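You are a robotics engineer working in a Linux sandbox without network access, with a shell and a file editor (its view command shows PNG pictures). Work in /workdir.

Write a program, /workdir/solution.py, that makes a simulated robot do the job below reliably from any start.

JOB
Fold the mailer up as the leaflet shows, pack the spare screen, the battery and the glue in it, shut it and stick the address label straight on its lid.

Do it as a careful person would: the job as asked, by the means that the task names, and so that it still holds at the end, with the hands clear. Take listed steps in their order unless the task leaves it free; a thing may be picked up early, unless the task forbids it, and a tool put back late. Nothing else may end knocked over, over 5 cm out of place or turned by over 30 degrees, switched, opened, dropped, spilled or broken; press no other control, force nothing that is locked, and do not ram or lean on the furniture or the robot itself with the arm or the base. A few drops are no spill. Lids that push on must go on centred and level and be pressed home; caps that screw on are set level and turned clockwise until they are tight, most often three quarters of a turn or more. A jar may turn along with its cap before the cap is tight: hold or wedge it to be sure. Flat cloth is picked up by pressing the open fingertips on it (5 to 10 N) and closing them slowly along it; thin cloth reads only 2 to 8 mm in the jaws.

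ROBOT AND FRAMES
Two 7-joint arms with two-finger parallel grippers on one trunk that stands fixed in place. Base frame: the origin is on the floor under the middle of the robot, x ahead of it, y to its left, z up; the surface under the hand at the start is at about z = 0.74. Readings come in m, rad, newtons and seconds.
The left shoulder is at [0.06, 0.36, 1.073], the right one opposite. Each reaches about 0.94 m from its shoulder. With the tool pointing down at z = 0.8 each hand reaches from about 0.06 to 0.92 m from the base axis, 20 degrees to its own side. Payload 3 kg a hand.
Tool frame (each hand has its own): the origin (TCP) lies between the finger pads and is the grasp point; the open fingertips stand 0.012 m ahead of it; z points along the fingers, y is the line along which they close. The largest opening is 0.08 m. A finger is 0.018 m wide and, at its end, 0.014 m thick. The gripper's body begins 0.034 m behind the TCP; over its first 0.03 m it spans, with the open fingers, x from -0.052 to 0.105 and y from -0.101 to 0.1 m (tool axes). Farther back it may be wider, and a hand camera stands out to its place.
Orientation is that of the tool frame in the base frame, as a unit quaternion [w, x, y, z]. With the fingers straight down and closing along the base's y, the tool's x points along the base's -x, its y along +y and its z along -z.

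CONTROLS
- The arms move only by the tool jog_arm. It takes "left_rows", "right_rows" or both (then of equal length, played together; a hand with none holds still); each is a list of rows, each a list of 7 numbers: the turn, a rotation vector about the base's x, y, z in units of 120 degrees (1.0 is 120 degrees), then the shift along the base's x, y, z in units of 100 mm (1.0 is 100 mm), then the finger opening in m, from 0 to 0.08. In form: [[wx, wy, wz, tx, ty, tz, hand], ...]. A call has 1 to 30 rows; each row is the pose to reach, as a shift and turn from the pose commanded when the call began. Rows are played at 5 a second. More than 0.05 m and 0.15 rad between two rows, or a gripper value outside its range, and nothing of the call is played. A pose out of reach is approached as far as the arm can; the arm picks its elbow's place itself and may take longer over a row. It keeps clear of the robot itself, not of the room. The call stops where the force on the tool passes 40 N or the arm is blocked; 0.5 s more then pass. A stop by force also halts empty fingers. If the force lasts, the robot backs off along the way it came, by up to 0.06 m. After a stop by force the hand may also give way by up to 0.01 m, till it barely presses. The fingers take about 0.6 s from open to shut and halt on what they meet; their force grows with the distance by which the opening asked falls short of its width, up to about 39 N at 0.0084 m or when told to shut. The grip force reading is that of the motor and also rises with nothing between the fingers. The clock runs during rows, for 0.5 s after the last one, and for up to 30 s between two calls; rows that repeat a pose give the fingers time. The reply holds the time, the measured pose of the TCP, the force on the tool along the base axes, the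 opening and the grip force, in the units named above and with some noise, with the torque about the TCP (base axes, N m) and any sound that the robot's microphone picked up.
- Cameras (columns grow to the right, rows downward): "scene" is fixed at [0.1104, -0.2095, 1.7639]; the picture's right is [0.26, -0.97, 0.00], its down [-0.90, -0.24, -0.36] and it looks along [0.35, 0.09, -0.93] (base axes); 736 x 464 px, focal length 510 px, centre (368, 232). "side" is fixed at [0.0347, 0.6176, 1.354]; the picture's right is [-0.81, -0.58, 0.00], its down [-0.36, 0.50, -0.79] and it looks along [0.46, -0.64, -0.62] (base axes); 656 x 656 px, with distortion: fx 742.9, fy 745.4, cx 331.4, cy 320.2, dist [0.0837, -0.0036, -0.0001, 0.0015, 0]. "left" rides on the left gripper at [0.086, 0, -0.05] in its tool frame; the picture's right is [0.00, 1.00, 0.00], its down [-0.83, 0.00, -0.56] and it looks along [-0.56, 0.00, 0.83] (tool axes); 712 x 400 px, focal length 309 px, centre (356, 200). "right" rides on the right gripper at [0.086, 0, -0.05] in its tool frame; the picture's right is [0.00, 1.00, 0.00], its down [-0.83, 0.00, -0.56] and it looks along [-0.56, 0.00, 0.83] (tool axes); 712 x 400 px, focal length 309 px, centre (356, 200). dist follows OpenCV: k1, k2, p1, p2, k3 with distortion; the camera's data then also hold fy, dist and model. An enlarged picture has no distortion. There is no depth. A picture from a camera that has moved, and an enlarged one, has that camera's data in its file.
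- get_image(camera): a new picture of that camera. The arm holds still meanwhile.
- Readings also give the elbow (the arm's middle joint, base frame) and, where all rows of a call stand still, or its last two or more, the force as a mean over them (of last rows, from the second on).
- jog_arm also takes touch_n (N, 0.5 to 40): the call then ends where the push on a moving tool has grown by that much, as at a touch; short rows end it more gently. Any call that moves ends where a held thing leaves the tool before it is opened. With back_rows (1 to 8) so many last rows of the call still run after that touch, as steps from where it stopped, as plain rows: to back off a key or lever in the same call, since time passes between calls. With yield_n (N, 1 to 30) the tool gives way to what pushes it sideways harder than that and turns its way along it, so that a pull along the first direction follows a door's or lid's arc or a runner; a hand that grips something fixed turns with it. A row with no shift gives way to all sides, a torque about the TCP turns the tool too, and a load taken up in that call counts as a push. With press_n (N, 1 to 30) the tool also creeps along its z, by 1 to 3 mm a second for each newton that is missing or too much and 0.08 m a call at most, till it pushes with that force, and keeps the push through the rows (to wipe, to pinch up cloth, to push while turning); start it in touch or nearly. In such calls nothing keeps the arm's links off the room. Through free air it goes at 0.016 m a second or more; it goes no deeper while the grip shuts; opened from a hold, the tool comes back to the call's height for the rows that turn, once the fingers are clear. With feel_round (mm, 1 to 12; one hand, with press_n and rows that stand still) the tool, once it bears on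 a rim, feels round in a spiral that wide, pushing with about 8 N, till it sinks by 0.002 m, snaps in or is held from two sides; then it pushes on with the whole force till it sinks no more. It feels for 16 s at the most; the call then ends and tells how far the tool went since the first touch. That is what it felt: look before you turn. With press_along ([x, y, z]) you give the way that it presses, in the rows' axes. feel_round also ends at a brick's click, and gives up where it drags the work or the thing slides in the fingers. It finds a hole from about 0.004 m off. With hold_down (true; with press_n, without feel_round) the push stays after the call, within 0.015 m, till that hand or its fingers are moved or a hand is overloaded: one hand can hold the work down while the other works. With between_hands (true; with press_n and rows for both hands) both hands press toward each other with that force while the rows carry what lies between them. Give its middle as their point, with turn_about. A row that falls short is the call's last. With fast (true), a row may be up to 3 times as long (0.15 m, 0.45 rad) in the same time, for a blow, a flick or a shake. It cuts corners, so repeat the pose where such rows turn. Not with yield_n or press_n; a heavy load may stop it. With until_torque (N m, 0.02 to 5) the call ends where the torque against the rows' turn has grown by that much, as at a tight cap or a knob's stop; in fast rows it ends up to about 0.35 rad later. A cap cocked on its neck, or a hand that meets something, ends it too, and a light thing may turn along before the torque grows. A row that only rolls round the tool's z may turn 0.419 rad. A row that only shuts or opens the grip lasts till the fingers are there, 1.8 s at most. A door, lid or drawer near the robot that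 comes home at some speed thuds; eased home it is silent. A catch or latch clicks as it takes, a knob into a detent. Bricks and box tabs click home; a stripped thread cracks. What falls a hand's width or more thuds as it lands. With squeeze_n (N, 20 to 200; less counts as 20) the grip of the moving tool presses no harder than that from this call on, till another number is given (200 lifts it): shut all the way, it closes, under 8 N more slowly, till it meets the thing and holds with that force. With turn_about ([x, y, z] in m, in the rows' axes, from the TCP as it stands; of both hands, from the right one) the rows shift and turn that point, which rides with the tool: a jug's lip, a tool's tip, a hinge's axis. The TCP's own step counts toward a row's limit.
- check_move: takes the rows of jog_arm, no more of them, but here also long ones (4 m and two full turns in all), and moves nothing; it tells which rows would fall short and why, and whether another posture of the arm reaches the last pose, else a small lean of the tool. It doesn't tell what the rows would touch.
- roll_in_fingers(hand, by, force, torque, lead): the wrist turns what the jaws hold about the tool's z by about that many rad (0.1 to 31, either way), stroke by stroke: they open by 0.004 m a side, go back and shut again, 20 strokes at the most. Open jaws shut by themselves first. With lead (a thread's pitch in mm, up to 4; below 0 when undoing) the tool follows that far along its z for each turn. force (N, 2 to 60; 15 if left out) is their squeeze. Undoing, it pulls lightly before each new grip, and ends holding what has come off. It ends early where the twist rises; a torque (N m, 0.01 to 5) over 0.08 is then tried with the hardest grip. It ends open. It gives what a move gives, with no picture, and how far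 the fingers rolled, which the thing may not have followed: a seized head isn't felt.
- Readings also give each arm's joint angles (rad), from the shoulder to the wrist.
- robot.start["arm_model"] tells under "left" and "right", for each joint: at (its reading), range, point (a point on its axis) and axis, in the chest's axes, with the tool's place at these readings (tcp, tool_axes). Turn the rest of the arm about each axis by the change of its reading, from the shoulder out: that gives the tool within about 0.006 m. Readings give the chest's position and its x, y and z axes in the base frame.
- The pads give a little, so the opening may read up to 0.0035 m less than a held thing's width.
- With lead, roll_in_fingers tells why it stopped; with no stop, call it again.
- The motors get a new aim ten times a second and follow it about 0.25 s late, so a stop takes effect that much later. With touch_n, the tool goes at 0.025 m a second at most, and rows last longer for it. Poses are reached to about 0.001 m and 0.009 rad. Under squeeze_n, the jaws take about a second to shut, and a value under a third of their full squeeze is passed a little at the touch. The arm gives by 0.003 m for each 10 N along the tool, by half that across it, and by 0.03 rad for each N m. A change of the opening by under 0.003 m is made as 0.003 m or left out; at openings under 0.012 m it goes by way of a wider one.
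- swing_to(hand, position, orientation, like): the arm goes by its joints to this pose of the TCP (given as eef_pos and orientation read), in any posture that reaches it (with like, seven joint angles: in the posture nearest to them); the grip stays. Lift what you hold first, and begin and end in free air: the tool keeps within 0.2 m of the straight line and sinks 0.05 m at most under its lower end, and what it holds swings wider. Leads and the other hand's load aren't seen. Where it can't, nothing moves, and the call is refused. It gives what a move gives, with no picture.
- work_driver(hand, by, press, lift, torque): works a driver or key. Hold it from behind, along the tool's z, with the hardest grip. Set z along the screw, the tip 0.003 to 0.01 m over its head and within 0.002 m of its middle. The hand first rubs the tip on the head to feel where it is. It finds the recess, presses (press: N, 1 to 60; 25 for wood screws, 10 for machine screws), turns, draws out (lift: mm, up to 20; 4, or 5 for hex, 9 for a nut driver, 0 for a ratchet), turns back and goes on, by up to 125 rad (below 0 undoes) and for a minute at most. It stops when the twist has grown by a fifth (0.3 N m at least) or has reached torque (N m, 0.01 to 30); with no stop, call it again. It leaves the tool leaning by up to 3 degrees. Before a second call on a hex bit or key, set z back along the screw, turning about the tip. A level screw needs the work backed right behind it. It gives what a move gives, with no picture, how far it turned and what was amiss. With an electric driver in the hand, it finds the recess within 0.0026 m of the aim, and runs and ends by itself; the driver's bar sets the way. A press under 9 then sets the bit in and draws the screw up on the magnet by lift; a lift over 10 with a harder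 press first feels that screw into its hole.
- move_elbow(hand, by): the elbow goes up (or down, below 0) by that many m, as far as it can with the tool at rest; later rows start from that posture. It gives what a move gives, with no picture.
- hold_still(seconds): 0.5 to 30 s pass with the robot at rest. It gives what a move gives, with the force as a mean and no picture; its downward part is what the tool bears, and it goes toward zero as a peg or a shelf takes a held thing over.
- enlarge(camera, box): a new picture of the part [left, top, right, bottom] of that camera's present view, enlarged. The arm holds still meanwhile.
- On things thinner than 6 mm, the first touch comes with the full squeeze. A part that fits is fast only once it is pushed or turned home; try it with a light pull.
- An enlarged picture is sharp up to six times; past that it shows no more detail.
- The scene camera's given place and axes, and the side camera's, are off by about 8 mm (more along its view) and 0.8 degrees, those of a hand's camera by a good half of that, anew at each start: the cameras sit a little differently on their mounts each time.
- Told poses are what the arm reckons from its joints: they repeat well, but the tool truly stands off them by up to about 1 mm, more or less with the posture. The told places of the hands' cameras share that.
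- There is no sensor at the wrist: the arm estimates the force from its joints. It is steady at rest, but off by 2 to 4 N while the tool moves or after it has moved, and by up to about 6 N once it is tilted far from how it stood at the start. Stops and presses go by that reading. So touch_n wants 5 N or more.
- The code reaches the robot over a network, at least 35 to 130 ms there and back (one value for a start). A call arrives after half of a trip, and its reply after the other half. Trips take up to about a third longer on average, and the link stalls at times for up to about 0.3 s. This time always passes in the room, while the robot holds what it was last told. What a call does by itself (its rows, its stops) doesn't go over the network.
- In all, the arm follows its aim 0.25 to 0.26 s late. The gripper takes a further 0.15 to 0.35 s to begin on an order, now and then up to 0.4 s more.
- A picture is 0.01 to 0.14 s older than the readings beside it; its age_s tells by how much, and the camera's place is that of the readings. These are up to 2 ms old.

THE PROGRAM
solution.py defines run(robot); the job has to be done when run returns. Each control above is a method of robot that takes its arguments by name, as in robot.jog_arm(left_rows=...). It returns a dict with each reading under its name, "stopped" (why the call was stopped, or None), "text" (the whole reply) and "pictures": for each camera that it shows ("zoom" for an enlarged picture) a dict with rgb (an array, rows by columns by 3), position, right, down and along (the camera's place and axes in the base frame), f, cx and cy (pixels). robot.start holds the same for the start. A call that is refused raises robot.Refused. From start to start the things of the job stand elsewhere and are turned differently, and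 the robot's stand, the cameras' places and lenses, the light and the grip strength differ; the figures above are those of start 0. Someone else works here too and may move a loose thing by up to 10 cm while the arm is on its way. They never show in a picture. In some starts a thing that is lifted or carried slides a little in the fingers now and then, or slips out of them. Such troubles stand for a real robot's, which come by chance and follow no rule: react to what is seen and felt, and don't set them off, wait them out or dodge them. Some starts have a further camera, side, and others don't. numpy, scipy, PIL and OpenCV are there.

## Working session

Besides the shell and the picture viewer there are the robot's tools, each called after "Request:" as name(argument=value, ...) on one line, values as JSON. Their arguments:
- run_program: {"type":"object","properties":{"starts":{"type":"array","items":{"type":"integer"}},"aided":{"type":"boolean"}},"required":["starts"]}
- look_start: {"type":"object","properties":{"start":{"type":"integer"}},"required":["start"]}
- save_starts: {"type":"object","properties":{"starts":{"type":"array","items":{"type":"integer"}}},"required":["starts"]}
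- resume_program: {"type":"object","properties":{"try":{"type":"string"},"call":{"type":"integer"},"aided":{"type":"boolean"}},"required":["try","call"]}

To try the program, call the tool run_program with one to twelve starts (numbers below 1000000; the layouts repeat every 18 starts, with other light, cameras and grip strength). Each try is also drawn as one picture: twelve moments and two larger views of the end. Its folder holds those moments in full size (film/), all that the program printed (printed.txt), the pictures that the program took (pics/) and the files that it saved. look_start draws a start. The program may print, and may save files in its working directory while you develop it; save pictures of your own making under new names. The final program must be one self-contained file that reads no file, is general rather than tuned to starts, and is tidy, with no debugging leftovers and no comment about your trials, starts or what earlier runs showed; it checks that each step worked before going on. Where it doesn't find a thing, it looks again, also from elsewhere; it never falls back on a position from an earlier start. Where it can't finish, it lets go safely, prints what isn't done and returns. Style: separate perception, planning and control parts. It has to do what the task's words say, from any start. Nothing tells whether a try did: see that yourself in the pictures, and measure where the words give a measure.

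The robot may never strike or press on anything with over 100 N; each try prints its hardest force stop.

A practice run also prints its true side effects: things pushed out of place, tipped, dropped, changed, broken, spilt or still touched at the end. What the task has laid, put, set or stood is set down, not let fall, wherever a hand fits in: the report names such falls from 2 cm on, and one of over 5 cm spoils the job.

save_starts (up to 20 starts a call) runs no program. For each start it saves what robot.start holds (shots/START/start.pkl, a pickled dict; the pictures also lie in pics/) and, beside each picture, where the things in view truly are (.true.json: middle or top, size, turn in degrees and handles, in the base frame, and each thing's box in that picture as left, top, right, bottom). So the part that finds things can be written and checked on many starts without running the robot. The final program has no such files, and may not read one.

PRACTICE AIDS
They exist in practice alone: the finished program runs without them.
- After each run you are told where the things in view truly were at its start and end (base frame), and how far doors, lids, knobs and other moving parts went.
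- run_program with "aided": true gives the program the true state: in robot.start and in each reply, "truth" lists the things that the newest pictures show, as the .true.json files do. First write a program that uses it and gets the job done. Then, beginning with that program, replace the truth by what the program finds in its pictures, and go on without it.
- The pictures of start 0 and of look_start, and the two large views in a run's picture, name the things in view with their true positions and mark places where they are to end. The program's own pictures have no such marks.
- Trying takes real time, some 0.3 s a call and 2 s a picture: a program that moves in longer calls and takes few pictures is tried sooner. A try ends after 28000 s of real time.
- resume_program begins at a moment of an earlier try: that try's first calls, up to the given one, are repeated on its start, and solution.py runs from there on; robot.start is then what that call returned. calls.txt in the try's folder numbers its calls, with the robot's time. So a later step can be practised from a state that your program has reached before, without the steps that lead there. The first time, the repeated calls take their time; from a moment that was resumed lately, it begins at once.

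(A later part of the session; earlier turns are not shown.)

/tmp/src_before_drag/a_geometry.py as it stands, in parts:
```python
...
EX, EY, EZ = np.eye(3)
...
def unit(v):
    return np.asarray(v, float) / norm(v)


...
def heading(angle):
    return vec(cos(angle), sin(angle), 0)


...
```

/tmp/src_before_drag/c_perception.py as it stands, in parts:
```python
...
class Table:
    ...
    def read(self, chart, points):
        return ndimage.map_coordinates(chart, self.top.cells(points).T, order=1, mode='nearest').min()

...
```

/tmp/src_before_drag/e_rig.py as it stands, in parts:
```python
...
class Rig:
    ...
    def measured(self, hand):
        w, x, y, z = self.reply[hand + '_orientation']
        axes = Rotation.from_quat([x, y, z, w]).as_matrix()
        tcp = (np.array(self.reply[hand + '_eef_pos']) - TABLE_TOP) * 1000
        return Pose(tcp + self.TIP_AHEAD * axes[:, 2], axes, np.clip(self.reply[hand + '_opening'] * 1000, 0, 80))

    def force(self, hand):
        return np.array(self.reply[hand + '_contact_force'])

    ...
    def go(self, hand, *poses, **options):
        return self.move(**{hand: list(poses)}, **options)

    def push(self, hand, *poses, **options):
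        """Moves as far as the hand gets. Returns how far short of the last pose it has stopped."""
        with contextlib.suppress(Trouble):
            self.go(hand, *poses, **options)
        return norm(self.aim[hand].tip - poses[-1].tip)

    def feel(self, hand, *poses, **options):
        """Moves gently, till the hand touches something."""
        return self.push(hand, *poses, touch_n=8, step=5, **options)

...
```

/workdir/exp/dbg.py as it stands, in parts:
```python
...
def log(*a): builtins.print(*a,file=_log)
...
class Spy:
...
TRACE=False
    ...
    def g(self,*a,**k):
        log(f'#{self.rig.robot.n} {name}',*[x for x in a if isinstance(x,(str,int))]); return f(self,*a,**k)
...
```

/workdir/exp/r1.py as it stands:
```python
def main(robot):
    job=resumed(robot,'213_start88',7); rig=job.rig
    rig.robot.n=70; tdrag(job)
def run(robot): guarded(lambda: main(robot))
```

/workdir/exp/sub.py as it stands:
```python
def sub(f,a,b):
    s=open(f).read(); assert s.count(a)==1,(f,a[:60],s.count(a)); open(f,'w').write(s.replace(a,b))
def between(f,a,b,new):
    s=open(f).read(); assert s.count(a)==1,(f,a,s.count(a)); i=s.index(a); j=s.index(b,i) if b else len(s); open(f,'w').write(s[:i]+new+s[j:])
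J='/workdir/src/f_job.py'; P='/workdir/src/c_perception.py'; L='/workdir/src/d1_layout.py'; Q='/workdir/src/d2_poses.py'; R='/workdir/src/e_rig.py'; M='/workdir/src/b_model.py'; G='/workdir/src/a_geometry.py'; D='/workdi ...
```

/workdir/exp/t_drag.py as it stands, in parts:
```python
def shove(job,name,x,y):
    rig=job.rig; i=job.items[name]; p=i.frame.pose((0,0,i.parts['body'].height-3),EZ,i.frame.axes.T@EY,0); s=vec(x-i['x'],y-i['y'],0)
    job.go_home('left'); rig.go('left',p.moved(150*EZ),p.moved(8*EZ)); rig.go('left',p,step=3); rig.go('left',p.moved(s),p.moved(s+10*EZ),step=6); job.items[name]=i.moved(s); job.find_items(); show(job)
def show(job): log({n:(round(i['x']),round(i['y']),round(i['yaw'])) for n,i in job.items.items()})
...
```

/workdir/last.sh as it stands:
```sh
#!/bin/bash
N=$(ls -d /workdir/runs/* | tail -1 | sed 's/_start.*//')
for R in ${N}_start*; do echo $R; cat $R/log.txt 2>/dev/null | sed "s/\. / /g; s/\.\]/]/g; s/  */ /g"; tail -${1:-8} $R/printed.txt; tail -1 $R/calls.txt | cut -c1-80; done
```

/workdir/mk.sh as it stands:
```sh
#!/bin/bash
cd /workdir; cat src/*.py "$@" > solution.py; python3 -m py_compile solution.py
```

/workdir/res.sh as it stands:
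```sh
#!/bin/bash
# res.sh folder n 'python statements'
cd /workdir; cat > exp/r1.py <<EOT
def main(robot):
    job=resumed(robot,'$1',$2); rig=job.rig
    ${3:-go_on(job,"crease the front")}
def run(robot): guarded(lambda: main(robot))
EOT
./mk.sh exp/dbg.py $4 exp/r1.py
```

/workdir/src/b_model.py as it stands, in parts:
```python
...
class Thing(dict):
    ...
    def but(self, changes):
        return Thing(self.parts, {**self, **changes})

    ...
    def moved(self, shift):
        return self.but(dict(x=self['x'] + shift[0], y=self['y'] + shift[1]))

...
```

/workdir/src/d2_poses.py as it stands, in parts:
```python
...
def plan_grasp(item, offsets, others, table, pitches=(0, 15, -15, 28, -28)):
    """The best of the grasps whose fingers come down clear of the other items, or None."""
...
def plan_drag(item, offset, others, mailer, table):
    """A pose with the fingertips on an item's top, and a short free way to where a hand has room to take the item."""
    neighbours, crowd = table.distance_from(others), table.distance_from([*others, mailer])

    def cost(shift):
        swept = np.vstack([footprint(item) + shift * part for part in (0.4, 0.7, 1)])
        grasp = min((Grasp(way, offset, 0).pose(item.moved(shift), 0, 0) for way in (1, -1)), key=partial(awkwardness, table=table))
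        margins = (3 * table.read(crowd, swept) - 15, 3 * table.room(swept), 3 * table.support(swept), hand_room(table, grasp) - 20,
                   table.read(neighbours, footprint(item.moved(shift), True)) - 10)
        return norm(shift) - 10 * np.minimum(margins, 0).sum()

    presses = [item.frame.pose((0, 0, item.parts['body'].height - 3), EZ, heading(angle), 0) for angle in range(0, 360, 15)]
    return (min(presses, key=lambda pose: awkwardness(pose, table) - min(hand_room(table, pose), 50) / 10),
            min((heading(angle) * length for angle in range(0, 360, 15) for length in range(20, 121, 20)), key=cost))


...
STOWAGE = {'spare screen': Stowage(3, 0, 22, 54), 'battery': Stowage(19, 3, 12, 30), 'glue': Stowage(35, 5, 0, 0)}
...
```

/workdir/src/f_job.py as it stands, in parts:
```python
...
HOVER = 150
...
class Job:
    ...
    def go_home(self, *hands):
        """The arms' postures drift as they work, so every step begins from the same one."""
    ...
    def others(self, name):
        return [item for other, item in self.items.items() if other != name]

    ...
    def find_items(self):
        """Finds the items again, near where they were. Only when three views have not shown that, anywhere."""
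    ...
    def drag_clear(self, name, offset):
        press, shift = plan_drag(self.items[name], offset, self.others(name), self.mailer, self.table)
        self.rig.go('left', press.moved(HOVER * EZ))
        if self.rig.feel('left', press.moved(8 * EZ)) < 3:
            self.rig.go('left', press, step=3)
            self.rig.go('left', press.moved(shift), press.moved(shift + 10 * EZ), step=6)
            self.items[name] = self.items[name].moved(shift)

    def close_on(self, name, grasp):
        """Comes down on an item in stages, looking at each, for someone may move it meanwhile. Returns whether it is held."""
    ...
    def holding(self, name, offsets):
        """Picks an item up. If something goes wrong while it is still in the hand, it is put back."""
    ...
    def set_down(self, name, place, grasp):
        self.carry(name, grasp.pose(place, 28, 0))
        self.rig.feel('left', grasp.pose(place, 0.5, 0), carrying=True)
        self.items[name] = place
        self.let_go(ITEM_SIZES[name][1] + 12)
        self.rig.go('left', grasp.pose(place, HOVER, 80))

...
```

View /workdir/runs/216_start88/film.png

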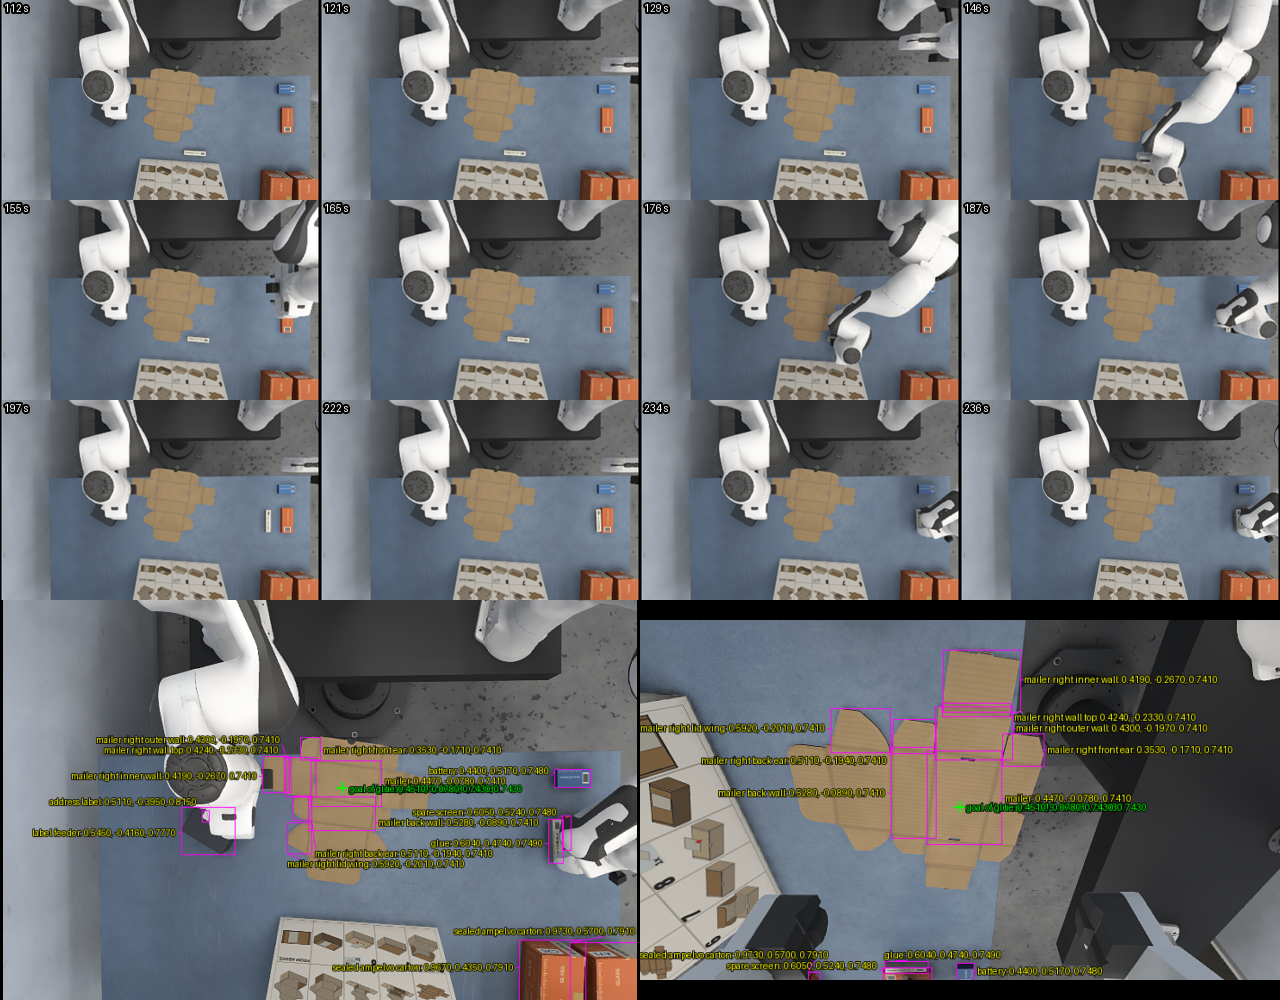

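```bash
cd /workdir; cat >> exp/t_drag.py <<'E'
def tdrag2(job):
    global TRACE
    I=job.items; I['glue']=I['glue'].but(dict(x=604,y=474,yaw=0)); I['spare screen']=I['spare screen'].but(dict(x=604,y=521,yaw=0)); I['battery']=I['battery'].but(dict(x=440,y=517,yaw=90))
    job.find_items(); rig=job.rig; name='spare screen'
    press,shift=plan_drag(I[name],54,job.others(name),job.mailer,job.table); log(press,shift)
    job.go_home('left'); rig.go('left',press.moved(50*EZ),press.moved(8*EZ))
    for z in (4,3,2,1,0):
        rig.go('left',press.moved(z*EZ),step=3); log(z,np.round(rig.measured('left').tip,1).tolist(),rig.force('left'))
    for k in range(1,8):
        rig.go('left',press.moved(unit(shift)*k*2),step=3); log(k,np.round(rig.measured('left').tip,1).tolist(),rig.force('left'),rig.robot.T[name]['centre'])
E
./res.sh 213_start88 7 "rig.robot.n=123; tdrag2(job)" exp/t_drag.py
```

```text
(no output)
```

Request:
resume_program(try="216_start88", call=123, aided=true)

```text
start 88: the program ran to its end; ended at 246 s after 21 calls; force stops 0; side effects: order screen is still touched; picture: runs/217_start88/film.png
truly, at the start (base frame, m): mailer middle [0.447, -0.078, 0.741], turned -98.0 degrees; spare screen middle [0.583, 0.297, 0.748], turned 4.0 degrees; mailer inside top [0.451, -0.078, 0.743], turned -98.0 degrees; battery middle [0.446, 0.33, 0.748], turned 143.0 degrees; glue middle [0.721, 0.075, 0.749], turned 79.0 degrees; address label middle [0.511, -0.395, 0.815], turned -121.0 degrees; mailer right outer wall middle [0.43, -0.197, 0.741], turned to -0.0 degrees (shut 90.0, open 0.0); mailer right wall top middle [0.424, -0.233, 0.741], turned to -0.0 degrees (shut 90.0, open 0.0); mailer right back ear middle [0.511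, -0.194, 0.741], turned to 0.0 degrees (shut 90.0, open 0.0); mailer right inner wall middle [0.419, -0.267, 0.741], turned to -0.0 degrees (shut 90.0, open 0.0); mailer right front ear middle [0.353, -0.171, 0.741], turned to -0.0 degrees (shut 90.0, open 0.0); mailer right lid wing middle [0.592, -0.201, 0.741], turned to 0.0 degrees (shut 90.0, open 0.0); mailer back wall middle [0.528, -0.089, 0.741], turned to -0.0 degrees (shut 90.0, open 0.0); label feeder middle [0.545, -0.416, 0.777], turned -121.0 degrees; mailer front wall middle [0.367, -0.066, 0.741], turned to -0.0 degrees (shut 90.0, open 0.0); mailer lid middle [0.607, -0.101, 0.741], turned to -0.0 degrees (shut 90.0, open 0.0)
truly, at the end (base frame, m): mailer middle [0.447, -0.078, 0.741], turned -98.0 degrees; spare screen middle [0.605, 0.533, 0.748], turned 0.0 degrees; mailer inside top [0.451, -0.078, 0.743], turned -98.0 degrees; battery middle [0.44, 0.517, 0.748], turned 90.0 degrees; glue middle [0.604, 0.474, 0.749], turned -178.0 degrees; address label middle [0.511, -0.395, 0.815], turned -121.0 degrees; mailer right inner wall middle [0.419, -0.267, 0.741], turned to -0.0 degrees (shut 90.0, open 0.0); mailer right wall top middle [0.424, -0.233, 0.741], turned to -0.0 degrees (shut 90.0, open 0.0); mailer right outer wall middle [0.43, -0.197, 0.741], turned to -0.0 degrees (shut 90.0, open 0.0); label feeder middle [0.545, -0.416, 0.777], turned -121.0 degrees; mailer right back ear middle [0.511, -0.194, 0.741], turned to 0.0 degrees (shut 90.0, open 0.0); mailer right front ear middle [0.353, -0.171, 0.741], turned to -0.0 degrees (shut 90.0, open 0.0); sealed ampelvo carton middle [0.973, 0.57, 0.791], turned -88.0 degrees; mailer right lid wing middle [0.592, -0.201, 0.741],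 turned to 0.0 degrees (shut 90.0, open 0.0); sealed ampelvo carton middle [0.967, 0.435, 0.791], turned -92.0 degrees; mailer back wall middle [0.528, -0.089, 0.741], turned to -0.0 degrees (shut 90.0, open 0.0)
truly, parts that move: mailer right outer wall turns from 90 (shut) to 0 (open) degrees: -0 at the start, -0 to -0 on the way, -0 at the end; mailer right wall top turns from 90 (shut) to 0 (open) degrees: -0 at the start, -0 to -0 on the way, -0 at the end; mailer right back ear turns from 90 (shut) to 0 (open) degrees: 0 at the start, 0 to 0 on the way, 0 at the end; mailer right inner wall turns from 90 (shut) to 0 (open) degrees: -0 at the start, -0 to -0 on the way, -0 at the end; mailer right front ear turns from 90 (shut) to 0 (open) degrees: -0 at the start, -0 to -0 on the way, -0 at the end; mailer right lid wing turns from 90 (shut) to 0 (open) degrees: 0 at the start, 0 to 0 on the way, 0 at the end; mailer back wall turns from 90 (shut) to 0 (open) degrees: -0 at the start, -0 to -0 on the way, -0 at the end; mailer front wall turns from 90 (shut) to 0 (open) degrees: -0 at the start, -0 to -0 on the way, -0 at the end
```

```bash
cd /workdir; ./last.sh | cut -c1-250
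```

```text
/workdir/runs/217_start88
Pose(tip=array([603., 521., 13]), axes=array([[ 1., 1., 0],
 [ 1., -1., 0],
 [ 0., 0., -1]]), opening=0) [ 0 40 0]
4 [602.6, 521.1, 17.1] [ 0 -1 1]
3 [602.7, 521.3, 16.1] [ 0 -1 2]
2 [602.8, 521.4, 16.0] [-0 -1 4]
1 [602.8, 521.4, 15.9] [-2 -1 7]
0 [602.8, 521.4, 15.9] [-2 -1 9]
1 [603.5, 522.2, 15.9] [-1 -4 9] [0.605, 0.522, 0.748]
2 [603.5, 524.2, 16.0] [-1 -4 8] [0.605, 0.524, 0.748]
3 [603.4, 527.2, 15.7] [ 1 -1 7] [0.605, 0.527, 0.748]
4 [603.5, 527.7, 15.7] [-1 -3 7] [0.605, 0.527, 0.748]
5 [603.3, 529.9, 16.0] [ 0 -3 7] [0.605, 0.529, 0.748]
6 [603.6, 531.9, 15.8] [ 0 -4 6] [0.605, 0.531, 0.748]
7 [603.5, 533.8, 15.8] [ 0 -4 7] [0.605, 0.533, 0.748]
144 246.4 s jog_arm
```

```bash
cd /workdir; cat >> exp/t_drag.py <<'E'
def tdrag3(job):
    I=job.items; I['glue']=I['glue'].but(dict(x=604,y=474,yaw=0)); I['spare screen']=I['spare screen'].but(dict(x=604,y=521,yaw=0)); I['battery']=I['battery'].but(dict(x=440,y=517,yaw=90))
    job.find_items(); rig=job.rig; name='spare screen'
    press,shift=plan_drag(I[name],54,job.others(name),job.mailer,job.table); log(press,shift)
    job.go_home('left'); rig.go('left',press.moved(50*EZ),press.moved(8*EZ))
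    for dz in (0,1.5):
      for step in (6,3,2):
        for a,b in ((0*shift,shift),(shift,0*shift)):
            p=press.moved(dz*EZ)
            rig.go('left',p.moved(a+10*EZ)); rig.go('left',p.moved(a),step=3); f=rig.force('left')
            s=rig.push('left',p.moved(b),step=step); log(dz,step,f,round(s),np.round(rig.measured('left').tip,1).tolist(),rig.force('left'),rig.robot.T[name]['centre'])
            if s>1: rig.push('left',p.moved(b),step=1.5)
    rig.go('left',press.moved(50*EZ))
E
./res.sh 213_start88 7 "rig.robot.n=123; tdrag3(job)" exp/t_drag.py
```

```text
(no output)
```

Request:
resume_program(try="216_start88", call=123, aided=true)

```text
start 88: the program ran to its end; ended at 303 s after 46 calls; force stops 0; side effects: none; picture: runs/218_start88/film.png
truly, at the start (base frame, m): mailer middle [0.447, -0.078, 0.741], turned -98.0 degrees; spare screen middle [0.583, 0.297, 0.748], turned 4.0 degrees; mailer inside top [0.451, -0.078, 0.743], turned -98.0 degrees; battery middle [0.446, 0.33, 0.748], turned 143.0 degrees; glue middle [0.721, 0.075, 0.749], turned 79.0 degrees; address label middle [0.511, -0.395, 0.815], turned -121.0 degrees; mailer right outer wall middle [0.43, -0.197, 0.741], turned to -0.0 degrees (shut 90.0, open 0.0); mailer right wall top middle [0.424, -0.233, 0.741], turned to -0.0 degrees (shut 90.0, open 0.0); mailer right back ear middle [0.511, -0.194, 0.741], turned to 0.0 degrees (shut 90.0, open 0.0); mailer right inner wall middle [0.419, -0.267, 0.741], turned to -0.0 degrees (shut 90.0, open 0.0); mailer right front ear middle [0.353, -0.171, 0.741], turned to -0.0 degrees (shut 90.0, open 0.0); mailer right lid wing middle [0.592, -0.201, 0.741], turned to 0.0 degrees (shut 90.0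, open 0.0); mailer back wall middle [0.528, -0.089, 0.741], turned to -0.0 degrees (shut 90.0, open 0.0); label feeder middle [0.545, -0.416, 0.777], turned -121.0 degrees; mailer front wall middle [0.367, -0.066, 0.741], turned to -0.0 degrees (shut 90.0, open 0.0); mailer lid middle [0.607, -0.101, 0.741], turned to -0.0 degrees (shut 90.0, open 0.0)
truly, at the end (base frame, m): mailer middle [0.447, -0.078, 0.741], turned -98.0 degrees; spare screen middle [0.61, 0.522, 0.748], turned 8.0 degrees; mailer inside top [0.451, -0.078, 0.743], turned -98.0 degrees; battery middle [0.44, 0.517, 0.748], turned 90.0 degrees; glue middle [0.604, 0.474, 0.749], turned -178.0 degrees; address label middle [0.511, -0.395, 0.815], turned -121.0 degrees; mailer right inner wall middle [0.419, -0.267, 0.741], turned to -0.0 degrees (shut 90.0, open 0.0); mailer right wall top middle [0.424, -0.233, 0.741], turned to -0.0 degrees (shut 90.0, open 0.0); mailer right outer wall middle [0.43, -0.197, 0.741], turned to -0.0 degrees (shut 90.0, open 0.0); label feeder middle [0.545, -0.416, 0.777], turned -121.0 degrees; mailer right back ear middle [0.511, -0.194, 0.741], turned to 0.0 degrees (shut 90.0, open 0.0); mailer right front ear middle [0.353, -0.171, 0.741], turned to -0.0 degrees (shut 90.0, open 0.0); sealed ampelvo carton middle [0.973, 0.57, 0.791], turned -88.0 degrees; sealed ampelvo carton middle [0.967, 0.435, 0.791], turned -92.0 degrees; mailer right lid wing middle [0.592, -0.201, 0.741], turned to 0.0 degrees (shut 90.0, open 0.0); mailer back wall middle [0.528, -0.089, 0.741], turned to -0.0 degrees (shut 90.0, open 0.0)
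truly, parts that move: mailer right outer wall turns from 90 (shut) to 0 (open) degrees: -0 at the start, -0 to -0 on the way, -0 at the end; mailer right wall top turns from 90 (shut) to 0 (open) degrees: -0 at the start, -0 to -0 on the way, -0 at the end; mailer right back ear turns from 90 (shut) to 0 (open) degrees: 0 at the start, 0 to 0 on the way, 0 at the end; mailer right inner wall turns from 90 (shut) to 0 (open) degrees: -0 at the start, -0 to -0 on the way, -0 at the end; mailer right front ear turns from 90 (shut) to 0 (open) degrees: -0 at the start, -0 to -0 on the way, -0 at the end; mailer right lid wing turns from 90 (shut) to 0 (open) degrees: 0 at the start, 0 to 0 on the way, 0 at the end; mailer back wall turns from 90 (shut) to 0 (open) degrees: -0 at the start, -0 to -0 on the way, -0 at the end; mailer front wall turns from 90 (shut) to 0 (open) degrees: -0 at the start, -0 to -0 on the way, -0 at the end
```

```bash
cd /workdir; ./last.sh | cut -c1-250
```

```text
/workdir/runs/218_start88
Pose(tip=array([603., 521., 13]), axes=array([[ 1., 1., 0],
 [ 1., -1., 0],
 [ 0., 0., -1]]), opening=0) [ 0 40 0]
0 6 [-2 -1 8] 0 [604.1, 560.2, 15.9] [ 1 -4 7] [0.606, 0.557, 0.748]
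0 6 [-2 2 7] 0 [602.9, 523.5, 15.8] [-3 3 7] [0.605, 0.52, 0.748]
0 3 [-2 -2 7] 0 [604.2, 560.2, 16.1] [-2 -5 6] [0.607, 0.561, 0.748]
0 3 [ 0 -4 5] 0 [603.4, 523.4, 15.8] [-1 2 7] [0.608, 0.524, 0.748]
0 2 [-3 -2 6] 0 [604.4, 560.6, 15.9] [-0 -4 5] [0.609, 0.562, 0.748]
0 2 [-2 -2 8] 0 [603.8, 524.3, 15.8] [-2 2 7] [0.608, 0.526, 0.748]
1.5 6 [-0 -2 4] 0 [603.0, 561.0, 15.9] [ 1 -3 2] [0.608, 0.556, 0.748]
1.5 6 [-0 -0 2] 0 [603.1, 522.3, 15.9] [-1 2 3] [0.609, 0.522, 0.748]
1.5 3 [ 1 -0 2] 0 [602.8, 561.7, 16.0] [ 1 -4 1] [0.609, 0.559, 0.748]
1.5 3 [-1 2 2] 0 [603.2, 522.5, 16.0] [2 2 2] [0.61, 0.523, 0.748]
1.5 2 [-2 -1 5] 0 [602.9, 561.1, 16.2] [-1 -4 3] [0.61, 0.561, 0.748]
1.5 2 [-1 -2 2] 0 [603.1, 521.5, 16.0] [0 2 1] [0.61, 0.522, 0.748]
169 303.3 s jog_arm
```

```bash
cd /workdir; python3 - <<'E'
exec(open('/workdir/exp/sub.py').read())
sub(Q,"item.parts['body'].height - 3), EZ, heading(angle), 0)","item.parts['body'].height - 2.2), EZ, heading(angle), 0)")
sub(J,"""            self.rig.go('left', press, step=3)
            self.rig.go('left', press.moved(shift), press.moved(shift + 10 * EZ), step=6)
""","""            self.rig.go('left', press, press, press.moved(shift), press.moved(shift + 10 * EZ), step=3)
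""")
E
cat >> exp/t_drag.py <<'E'
def tdrag4(job):
    I=job.items; I['glue']=I['glue'].but(dict(x=604,y=474,yaw=0)); I['spare screen']=I['spare screen'].but(dict(x=604,y=521,yaw=0)); I['battery']=I['battery'].but(dict(x=440,y=517,yaw=90))
    job.find_items()
    for name in ('spare screen',):
        with job.holding(name,[STOWAGE[name].offset]) as g:
            show(job); place=job.items[name].but(dict(x=604,y=330,yaw=0)); job.set_down(name,place,plan_grasp(place,[g.offset],[],job.table,[g.pitch]))
    job.find_items(); show(job)
    shove(job,'battery',440,440); shove(job,'battery',590,410)
    for name in ('battery','glue'):
        with job.holding(name,[STOWAGE[name].offset]) as g:
            show(job); place=job.items[name].but(dict(x=440,y=520 if name=='glue' else 380,yaw=0)); job.set_down(name,place,plan_grasp(place,[g.offset],[],job.table,[g.pitch]))
        job.find_items(); show(job)
E
./res.sh 213_start88 7 "rig.robot.n=124; tdrag4(job)" exp/t_drag.py
```

```text
(no output)
```

Request:
resume_program(try="216_start88", call=123, aided=true)

```text
start 88: the program ran to its end; ended at 247 s after 11 calls; force stops 1, the hardest at 40 N; side effects: order screen is still touched; picture: runs/219_start88/film.png
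truly, at the start (base frame, m): mailer middle [0.447, -0.078, 0.741], turned -98.0 degrees; spare screen middle [0.583, 0.297, 0.748], turned 4.0 degrees; mailer inside top [0.451, -0.078, 0.743], turned -98.0 degrees; battery middle [0.446, 0.33, 0.748], turned 143.0 degrees; glue middle [0.721, 0.075, 0.749], turned 79.0 degrees; address label middle [0.511, -0.395, 0.815], turned -121.0 degrees; mailer right outer wall middle [0.43, -0.197, 0.741], turned to -0.0 degrees (shut 90.0, open 0.0); mailer right wall top middle [0.424, -0.233, 0.741], turned to -0.0 degrees (shut 90.0, open 0.0); mailer right back ear middle [0.511, -0.194, 0.741], turned to 0.0 degrees (shut 90.0, open 0.0); mailer right inner wall middle [0.419, -0.267, 0.741], turned to -0.0 degrees (shut 90.0, open 0.0); mailer right front ear middle [0.353, -0.171, 0.741], turned to -0.0 degrees (shut 90.0, open 0.0); mailer right lid wing middle [0.592, -0.201, 0.741], turned to 0.0 degrees (shut 90.0, open 0.0); mailer back wall middle [0.528, -0.089, 0.741], turned to -0.0 degrees (shut 90.0, open 0.0); label feeder middle [0.545, -0.416, 0.777], turned -121.0 degrees; mailer front wall middle [0.367, -0.066, 0.741], turned to -0.0 degrees (shut 90.0, open 0.0); mailer lid middle [0.607, -0.101, 0.741], turned to -0.0 degrees (shut 90.0, open 0.0)
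truly, at the end (base frame, m): mailer middle [0.447, -0.078, 0.741], turned -98.0 degrees; spare screen middle [0.605, 0.553, 0.748], turned -1.0 degrees; mailer inside top [0.451, -0.078, 0.743], turned -98.0 degrees; battery middle [0.44, 0.517, 0.748], turned 90.0 degrees; glue middle [0.604, 0.474, 0.749], turned -178.0 degrees; address label middle [0.511, -0.395, 0.815], turned -121.0 degrees; mailer right inner wall middle [0.419, -0.267, 0.741], turned to -0.0 degrees (shut 90.0, open 0.0); mailer right wall top middle [0.424, -0.233, 0.741], turned to -0.0 degrees (shut 90.0, open 0.0); mailer right outer wall middle [0.43, -0.197, 0.741], turned to -0.0 degrees (shut 90.0, open 0.0); label feeder middle [0.545, -0.416, 0.777], turned -121.0 degrees; mailer right back ear middle [0.511, -0.194, 0.741], turned to 0.0 degrees (shut 90.0, open 0.0); mailer right front ear middle [0.353, -0.171, 0.741], turned to -0.0 degrees (shut 90.0, open 0.0); sealed ampelvo carton middle [0.973, 0.57, 0.791], turned -88.0 degrees; mailer right lid wing middle [0.592, -0.201, 0.741], turned to 0.0 degrees (shut 90.0, open 0.0); sealed ampelvo carton middle [0.967, 0.435, 0.791], turned -92.0 degrees; mailer back wall middle [0.528, -0.089, 0.741], turned to -0.0 degrees (shut 90.0, open 0.0)
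truly, parts that move: mailer right outer wall turns from 90 (shut) to 0 (open) degrees: -0 at the start, -0 to -0 on the way, -0 at the end; mailer right wall top turns from 90 (shut) to 0 (open) degrees: -0 at the start, -0 to -0 on the way, -0 at the end; mailer right back ear turns from 90 (shut) to 0 (open) degrees: 0 at the start, 0 to 0 on the way, 0 at the end; mailer right inner wall turns from 90 (shut) to 0 (open) degrees: -0 at the start, -0 to -0 on the way, -0 at the end; mailer right front ear turns from 90 (shut) to 0 (open) degrees: -0 at the start, -0 to -0 on the way, -0 at the end; mailer right lid wing turns from 90 (shut) to 0 (open) degrees: 0 at the start, 0 to 0 on the way, 0 at the end; mailer back wall turns from 90 (shut) to 0 (open) degrees: -0 at the start, -0 to -0 on the way, -0 at the end; mailer front wall turns from 90 (shut) to 0 (open) degrees: -0 at the start, -0 to -0 on the way, -0 at the end
```

```bash
cd /workdir; ./last.sh | cut -c1-250
```

```text
/workdir/runs/219_start88
#131 drag_clear spare screen 54
 #134 STOP stopped in row 19 (left hand): the force on the tool passed its limit at 40 N (the readings are from after the stop); the commande
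TROUBLE a move was cut short: stopped in row 19 (left hand): the force on the tool passed its limit at 40 N
134 246.8 s jog_arm
```

```bash
cd /workdir; cat >> exp/t_drag.py <<'E'
def tdrag5(job):
    I=job.items; I['glue']=I['glue'].but(dict(x=604,y=474,yaw=0)); I['spare screen']=I['spare screen'].but(dict(x=604,y=521,yaw=0)); I['battery']=I['battery'].but(dict(x=440,y=517,yaw=90))
    job.find_items(); rig=job.rig; name='spare screen'
    press,shift=plan_drag(I[name],54,job.others(name),job.mailer,job.table); log(press,shift)
    job.go_home('left'); rig.go('left',press.moved(150*EZ)); rig.feel('left',press.moved(8*EZ))
    for k in range(6):
        for a,b in ((0*shift,shift),(shift,0*shift)):
            p=press
            rig.go('left',p.moved(a+10*EZ))
            s=rig.push('left',p.moved(a),p.moved(a),p.moved(b),p.moved(b+10*EZ),step=3); log(k,round(s),np.round(rig.measured('left').tip,1).tolist(),rig.force('left'),rig.robot.T[name]['centre'])
            if s>1: log(rig.reply['text'][:900]); rig.push('left',rig.aim['left'].moved(10*EZ))
    rig.go('left',press.moved(50*EZ))
E
./res.sh 213_start88 7 "rig.robot.n=124; tdrag5(job)" exp/t_drag.py
```

```text
(no output)
```

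Request:
resume_program(try="216_start88", call=123, aided=true)

```text
start 88: the program ran to its end; ended at 314 s after 36 calls; force stops 1, the hardest at 40 N; side effects: none; picture: runs/220_start88/film.png
truly, at the start (base frame, m): mailer middle [0.447, -0.078, 0.741], turned -98.0 degrees; spare screen middle [0.583, 0.297, 0.748], turned 4.0 degrees; mailer inside top [0.451, -0.078, 0.743], turned -98.0 degrees; battery middle [0.446, 0.33, 0.748], turned 143.0 degrees; glue middle [0.721, 0.075, 0.749], turned 79.0 degrees; address label middle [0.511, -0.395, 0.815], turned -121.0 degrees; mailer right outer wall middle [0.43, -0.197, 0.741], turned to -0.0 degrees (shut 90.0, open 0.0); mailer right wall top middle [0.424, -0.233, 0.741], turned to -0.0 degrees (shut 90.0, open 0.0); mailer right back ear middle [0.511, -0.194, 0.741], turned to 0.0 degrees (shut 90.0, open 0.0); mailer right inner wall middle [0.419, -0.267, 0.741], turned to -0.0 degrees (shut 90.0, open 0.0); mailer right front ear middle [0.353, -0.171, 0.741], turned to -0.0 degrees (shut 90.0, open 0.0); mailer right lid wing middle [0.592, -0.201, 0.741], turned to 0.0 degrees (shut 90.0, open 0.0); mailer back wall middle [0.528, -0.089, 0.741], turned to -0.0 degrees (shut 90.0, open 0.0); label feeder middle [0.545, -0.416, 0.777], turned -121.0 degrees; mailer front wall middle [0.367, -0.066, 0.741], turned to -0.0 degrees (shut 90.0, open 0.0); mailer lid middle [0.607, -0.101, 0.741], turned to -0.0 degrees (shut 90.0, open 0.0)
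truly, at the end (base frame, m): mailer middle [0.447, -0.078, 0.741], turned -98.0 degrees; spare screen middle [0.608, 0.498, 0.748], turned 12.0 degrees; mailer inside top [0.451, -0.078, 0.743], turned -98.0 degrees; battery middle [0.44, 0.517, 0.748], turned 90.0 degrees; glue middle [0.607, 0.454, 0.749], turned -170.0 degrees; address label middle [0.511, -0.395, 0.815], turned -121.0 degrees; mailer right inner wall middle [0.419, -0.267, 0.741], turned to -0.0 degrees (shut 90.0, open 0.0); mailer right wall top middle [0.424, -0.233, 0.741], turned to -0.0 degrees (shut 90.0, open 0.0); mailer right outer wall middle [0.43, -0.197, 0.741], turned to -0.0 degrees (shut 90.0, open 0.0); label feeder middle [0.545, -0.416, 0.777], turned -121.0 degrees; mailer right back ear middle [0.511, -0.194, 0.741], turned to 0.0 degrees (shut 90.0, open 0.0); mailer right front ear middle [0.353, -0.171, 0.741], turned to -0.0 degrees (shut 90.0, open 0.0); sealed ampelvo carton middle [0.973, 0.57, 0.791], turned -88.0 degrees; sealed ampelvo carton middle [0.967, 0.435, 0.791], turned -92.0 degrees; mailer right lid wing middle [0.592, -0.201, 0.741], turned to 0.0 degrees (shut 90.0, open 0.0); mailer back wall middle [0.528, -0.089, 0.741], turned to -0.0 degrees (shut 90.0, open 0.0)
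truly, parts that move: mailer right outer wall turns from 90 (shut) to 0 (open) degrees: -0 at the start, -0 to -0 on the way, -0 at the end; mailer right wall top turns from 90 (shut) to 0 (open) degrees: -0 at the start, -0 to -0 on the way, -0 at the end; mailer right back ear turns from 90 (shut) to 0 (open) degrees: 0 at the start, 0 to 0 on the way, 0 at the end; mailer right inner wall turns from 90 (shut) to 0 (open) degrees: -0 at the start, -0 to -0 on the way, -0 at the end; mailer right front ear turns from 90 (shut) to 0 (open) degrees: -0 at the start, -0 to -0 on the way, -0 at the end; mailer right lid wing turns from 90 (shut) to 0 (open) degrees: 0 at the start, 0 to 0 on the way, 0 at the end; mailer back wall turns from 90 (shut) to 0 (open) degrees: -0 at the start, -0 to -0 on the way, -0 at the end; mailer front wall turns from 90 (shut) to 0 (open) degrees: -0 at the start, -0 to -0 on the way, -0 at the end
```

```bash
cd /workdir; ./last.sh | cut -c1-450
```

```text
/workdir/runs/220_start88
Pose(tip=array([603., 522., 14]), axes=array([[ 1., 1., 0],
 [ 1., -1., 0],
 [ 0., 0., -1]]), opening=0) [ 0 40 0]
0 0 [602.7, 561.8, 23.8] [-0 -1 -4] [0.604, 0.558, 0.748]
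0 0 [603.1, 521.8, 23.6] [2 1 0] [0.605, 0.521, 0.748]
1 0 [602.9, 561.6, 23.5] [-1 -1 -3] [0.605, 0.559, 0.748]
1 0 [602.5, 521.2, 23.6] [ 1 1 -1] [0.605, 0.521, 0.748]
2 0 [603.1, 562.1, 24.3] [ 0 -2 -1] [0.604, 0.557, 0.748]
2 0 [602.8, 521.9, 23.8] [-2 -1 -1] [0.605, 0.518, 0.748]
3 0 [602.7, 561.4, 23.6] [ 1 -0 -2] [0.605, 0.556, 0.748]
3 0 [602.5, 521.2, 23.9] [ 1 0 -2] [0.606, 0.519, 0.748]
 #151 STOP stopped in row 12 (left hand): the force on the tool passed its limit at 40 N (the readings are from after the stop); the commande
4 27 [602.7, 535.1, 16.1] [ 0 -3 -0] [0.606, 0.532, 0.748]
time_s: 293.5
left_eef_pos: [0.6027, 0.5351, 0.7681]
left_orientation: [0.0, 0.966, 0.26, 0.0]
left_contact_force: [0.5, -3.2, -0.2]
left_wrist_torque: [0.5, 0.09, 0.01]
left_opening: 0.002
left_gripper_force: 0.0
left_joint angles: [-0.066, 0.613, -0.223, 2.103, 0.295, 0.456, -3.131]
left_elbow: [0.3059, 0.394, 1.285]
right_eef_pos: [0.4501, -0.2702, 1.0821]
right_orientation: [-0.001, -0.706, 0.708, 0.0]
right_contact_force: [-0.8, 0.4, -0.6]
right_wrist_torque: [-0.22, -0.13, 0.23]
right_opening: 0.0799
right_gripper_force: 0.0
right_joint angles: [0.248, -0.459, -0.019, 2.508, -0.009, 1.094, -1.335]
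right_elbow: [-0.0039, -0.3781, 1.393]
left joints allow a turn about the tool's z of: [1.396, -5.76]
chest position: [-0.0002, 0.0, 1.0728]
chest axes: [[1.0, 0.0, 0.0001], [0.0, 1.0, 0.0001], [-0.0001, -0.0001, 1.0]]
stops so far: 1, the hardest at 40 N
stopped in row 12 (left hand): th
4 0 [603.3, 520.3, 23.4] [ 1 -1 -2] [0.607, 0.497, 0.748]
5 0 [603.8, 560.9, 23.3] [-0 -1 -1] [0.608, 0.537, 0.748]
5 0 [603.2, 520.7, 23.8] [ 1 -1 -1] [0.608, 0.498, 0.748]
159 314.1 s jog_arm
```

```bash
cd /workdir; python3 - <<'E'
exec(open('/workdir/exp/sub.py').read())
between(J,'    def drag_clear(','    def close_on(','''    def drag_clear(self, name, offset):
        rig = self.rig
        press, shift = plan_drag(self.items[name], offset, self.others(name), self.mailer, self.table)
        rig.go('left', press.moved(HOVER * EZ))
        if rig.feel('left', press.moved(8 * EZ)) < 3:
            rig.push('left', press, press, press.moved(shift), step=3)
            self.items[name] = self.items[name].moved(rig.aim['left'].tip - press.tip)
            rig.go('left', rig.aim['left'].moved(20 * EZ))

''')
E
./res.sh 213_start88 7 "rig.robot.n=124; tdrag4(job)" exp/t_drag.py
```

```text
(no output)
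```

Request:
resume_program(try="216_start88", call=123, aided=true)

```text
start 88: the program ran to its end; ended at 327 s after 52 calls; force stops 1, the hardest at 40 N; side effects: order battery is still touched; picture: runs/221_start88/film.png
truly, at the start (base frame, m): mailer middle [0.447, -0.078, 0.741], turned -98.0 degrees; spare screen middle [0.583, 0.297, 0.748], turned 4.0 degrees; mailer inside top [0.451, -0.078, 0.743], turned -98.0 degrees; battery middle [0.446, 0.33, 0.748], turned 143.0 degrees; glue middle [0.721, 0.075, 0.749], turned 79.0 degrees; address label middle [0.511, -0.395, 0.815], turned -121.0 degrees; mailer right outer wall middle [0.43, -0.197, 0.741], turned to -0.0 degrees (shut 90.0, open 0.0); mailer right wall top middle [0.424, -0.233, 0.741], turned to -0.0 degrees (shut 90.0, open 0.0); mailer right back ear middle [0.511, -0.194, 0.741], turned to 0.0 degrees (shut 90.0, open 0.0); mailer right inner wall middle [0.419, -0.267, 0.741], turned to -0.0 degrees (shut 90.0, open 0.0); mailer right front ear middle [0.353, -0.171, 0.741], turned to -0.0 degrees (shut 90.0, open 0.0); mailer right lid wing middle [0.592, -0.201, 0.741], turned to 0.0 degrees (shut 90.0, open 0.0); mailer back wall middle [0.528, -0.089, 0.741], turned to -0.0 degrees (shut 90.0, open 0.0); label feeder middle [0.545, -0.416, 0.777], turned -121.0 degrees; mailer front wall middle [0.367, -0.066, 0.741], turned to -0.0 degrees (shut 90.0, open 0.0); mailer lid middle [0.607, -0.101, 0.741], turned to -0.0 degrees (shut 90.0, open 0.0)
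truly, at the end (base frame, m): mailer middle [0.447, -0.078, 0.741], turned -98.0 degrees; spare screen middle [0.608, 0.33, 0.748], turned 0.0 degrees; mailer inside top [0.451, -0.078, 0.743], turned -98.0 degrees; battery middle [0.54, 0.42, 0.748], turned 94.0 degrees; glue middle [0.618, 0.474, 0.749], turned -176.0 degrees; address label middle [0.511, -0.395, 0.815], turned -121.0 degrees; mailer left inner wall middle [0.475, 0.112, 0.741], turned to -0.0 degrees (shut 90.0, open 0.0); mailer right inner wall middle [0.419, -0.267, 0.741], turned to -0.0 degrees (shut 90.0, open 0.0); mailer right wall top middle [0.424, -0.233, 0.741], turned to -0.0 degrees (shut 90.0, open 0.0); mailer right outer wall middle [0.43, -0.197, 0.741], turned to -0.0 degrees (shut 90.0, open 0.0); mailer left wall top middle [0.47, 0.078, 0.741], turned to -0.0 degrees (shut 90.0, open 0.0); label feeder middle [0.545, -0.416, 0.777], turned -121.0 degrees; mailer right back ear middle [0.511, -0.194, 0.741], turned to 0.0 degrees (shut 90.0, open 0.0); mailer right front ear middle [0.353, -0.171, 0.741], turned to -0.0 degrees (shut 90.0, open 0.0); mailer right lid wing middle [0.592, -0.201, 0.741], turned to 0.0 degrees (shut 90.0, open 0.0); mailer left outer wall middle [0.465, 0.042, 0.741], turned to -0.0 degrees (shut 90.0, open 0.0)
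truly, parts that move: mailer right outer wall turns from 90 (shut) to 0 (open) degrees: -0 at the start, -0 to -0 on the way, -0 at the end; mailer right wall top turns from 90 (shut) to 0 (open) degrees: -0 at the start, -0 to -0 on the way, -0 at the end; mailer right back ear turns from 90 (shut) to 0 (open) degrees: 0 at the start, 0 to 0 on the way, 0 at the end; mailer right inner wall turns from 90 (shut) to 0 (open) degrees: -0 at the start, -0 to -0 on the way, -0 at the end; mailer right front ear turns from 90 (shut) to 0 (open) degrees: -0 at the start, -0 to -0 on the way, -0 at the end; mailer right lid wing turns from 90 (shut) to 0 (open) degrees: 0 at the start, 0 to 0 on the way, 0 at the end; mailer back wall turns from 90 (shut) to 0 (open) degrees: -0 at the start, -0 to -0 on the way, -0 at the end; mailer front wall turns from 90 (shut) to 0 (open) degrees: -0 at the start, -0 to -0 on the way, -0 at the end
```

```bash
cd /workdir; ./last.sh | cut -c1-250
```

```text
/workdir/runs/221_start88
#131 drag_clear spare screen 54
located #140 spare screen moved 22 err [-1 1 0]
{'spare screen': (548, 554, 8), 'battery': (437, 518, 90), 'glue': (603, 476, 2)}
#149 set_down spare screen
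{'spare screen': (608, 331, 0), 'battery': (438, 518, 90), 'glue': (603, 476, 2)}
{'spare screen': (607, 331, 0), 'battery': (441, 440, 90), 'glue': (603, 476, 2)}
 #175 STOP stopped in row 19 (left hand): the force on the tool passed its limit at 40 N (the readings are from after the stop); the commande
TROUBLE a move was cut short: stopped in row 19 (left hand): the force on the tool passed its limit at 40 N
175 327.2 s jog_arm
```

```bash
cd /workdir; ./mk.sh; wc solution.py
```

```text
 1898 10863 93636 solution.py
```

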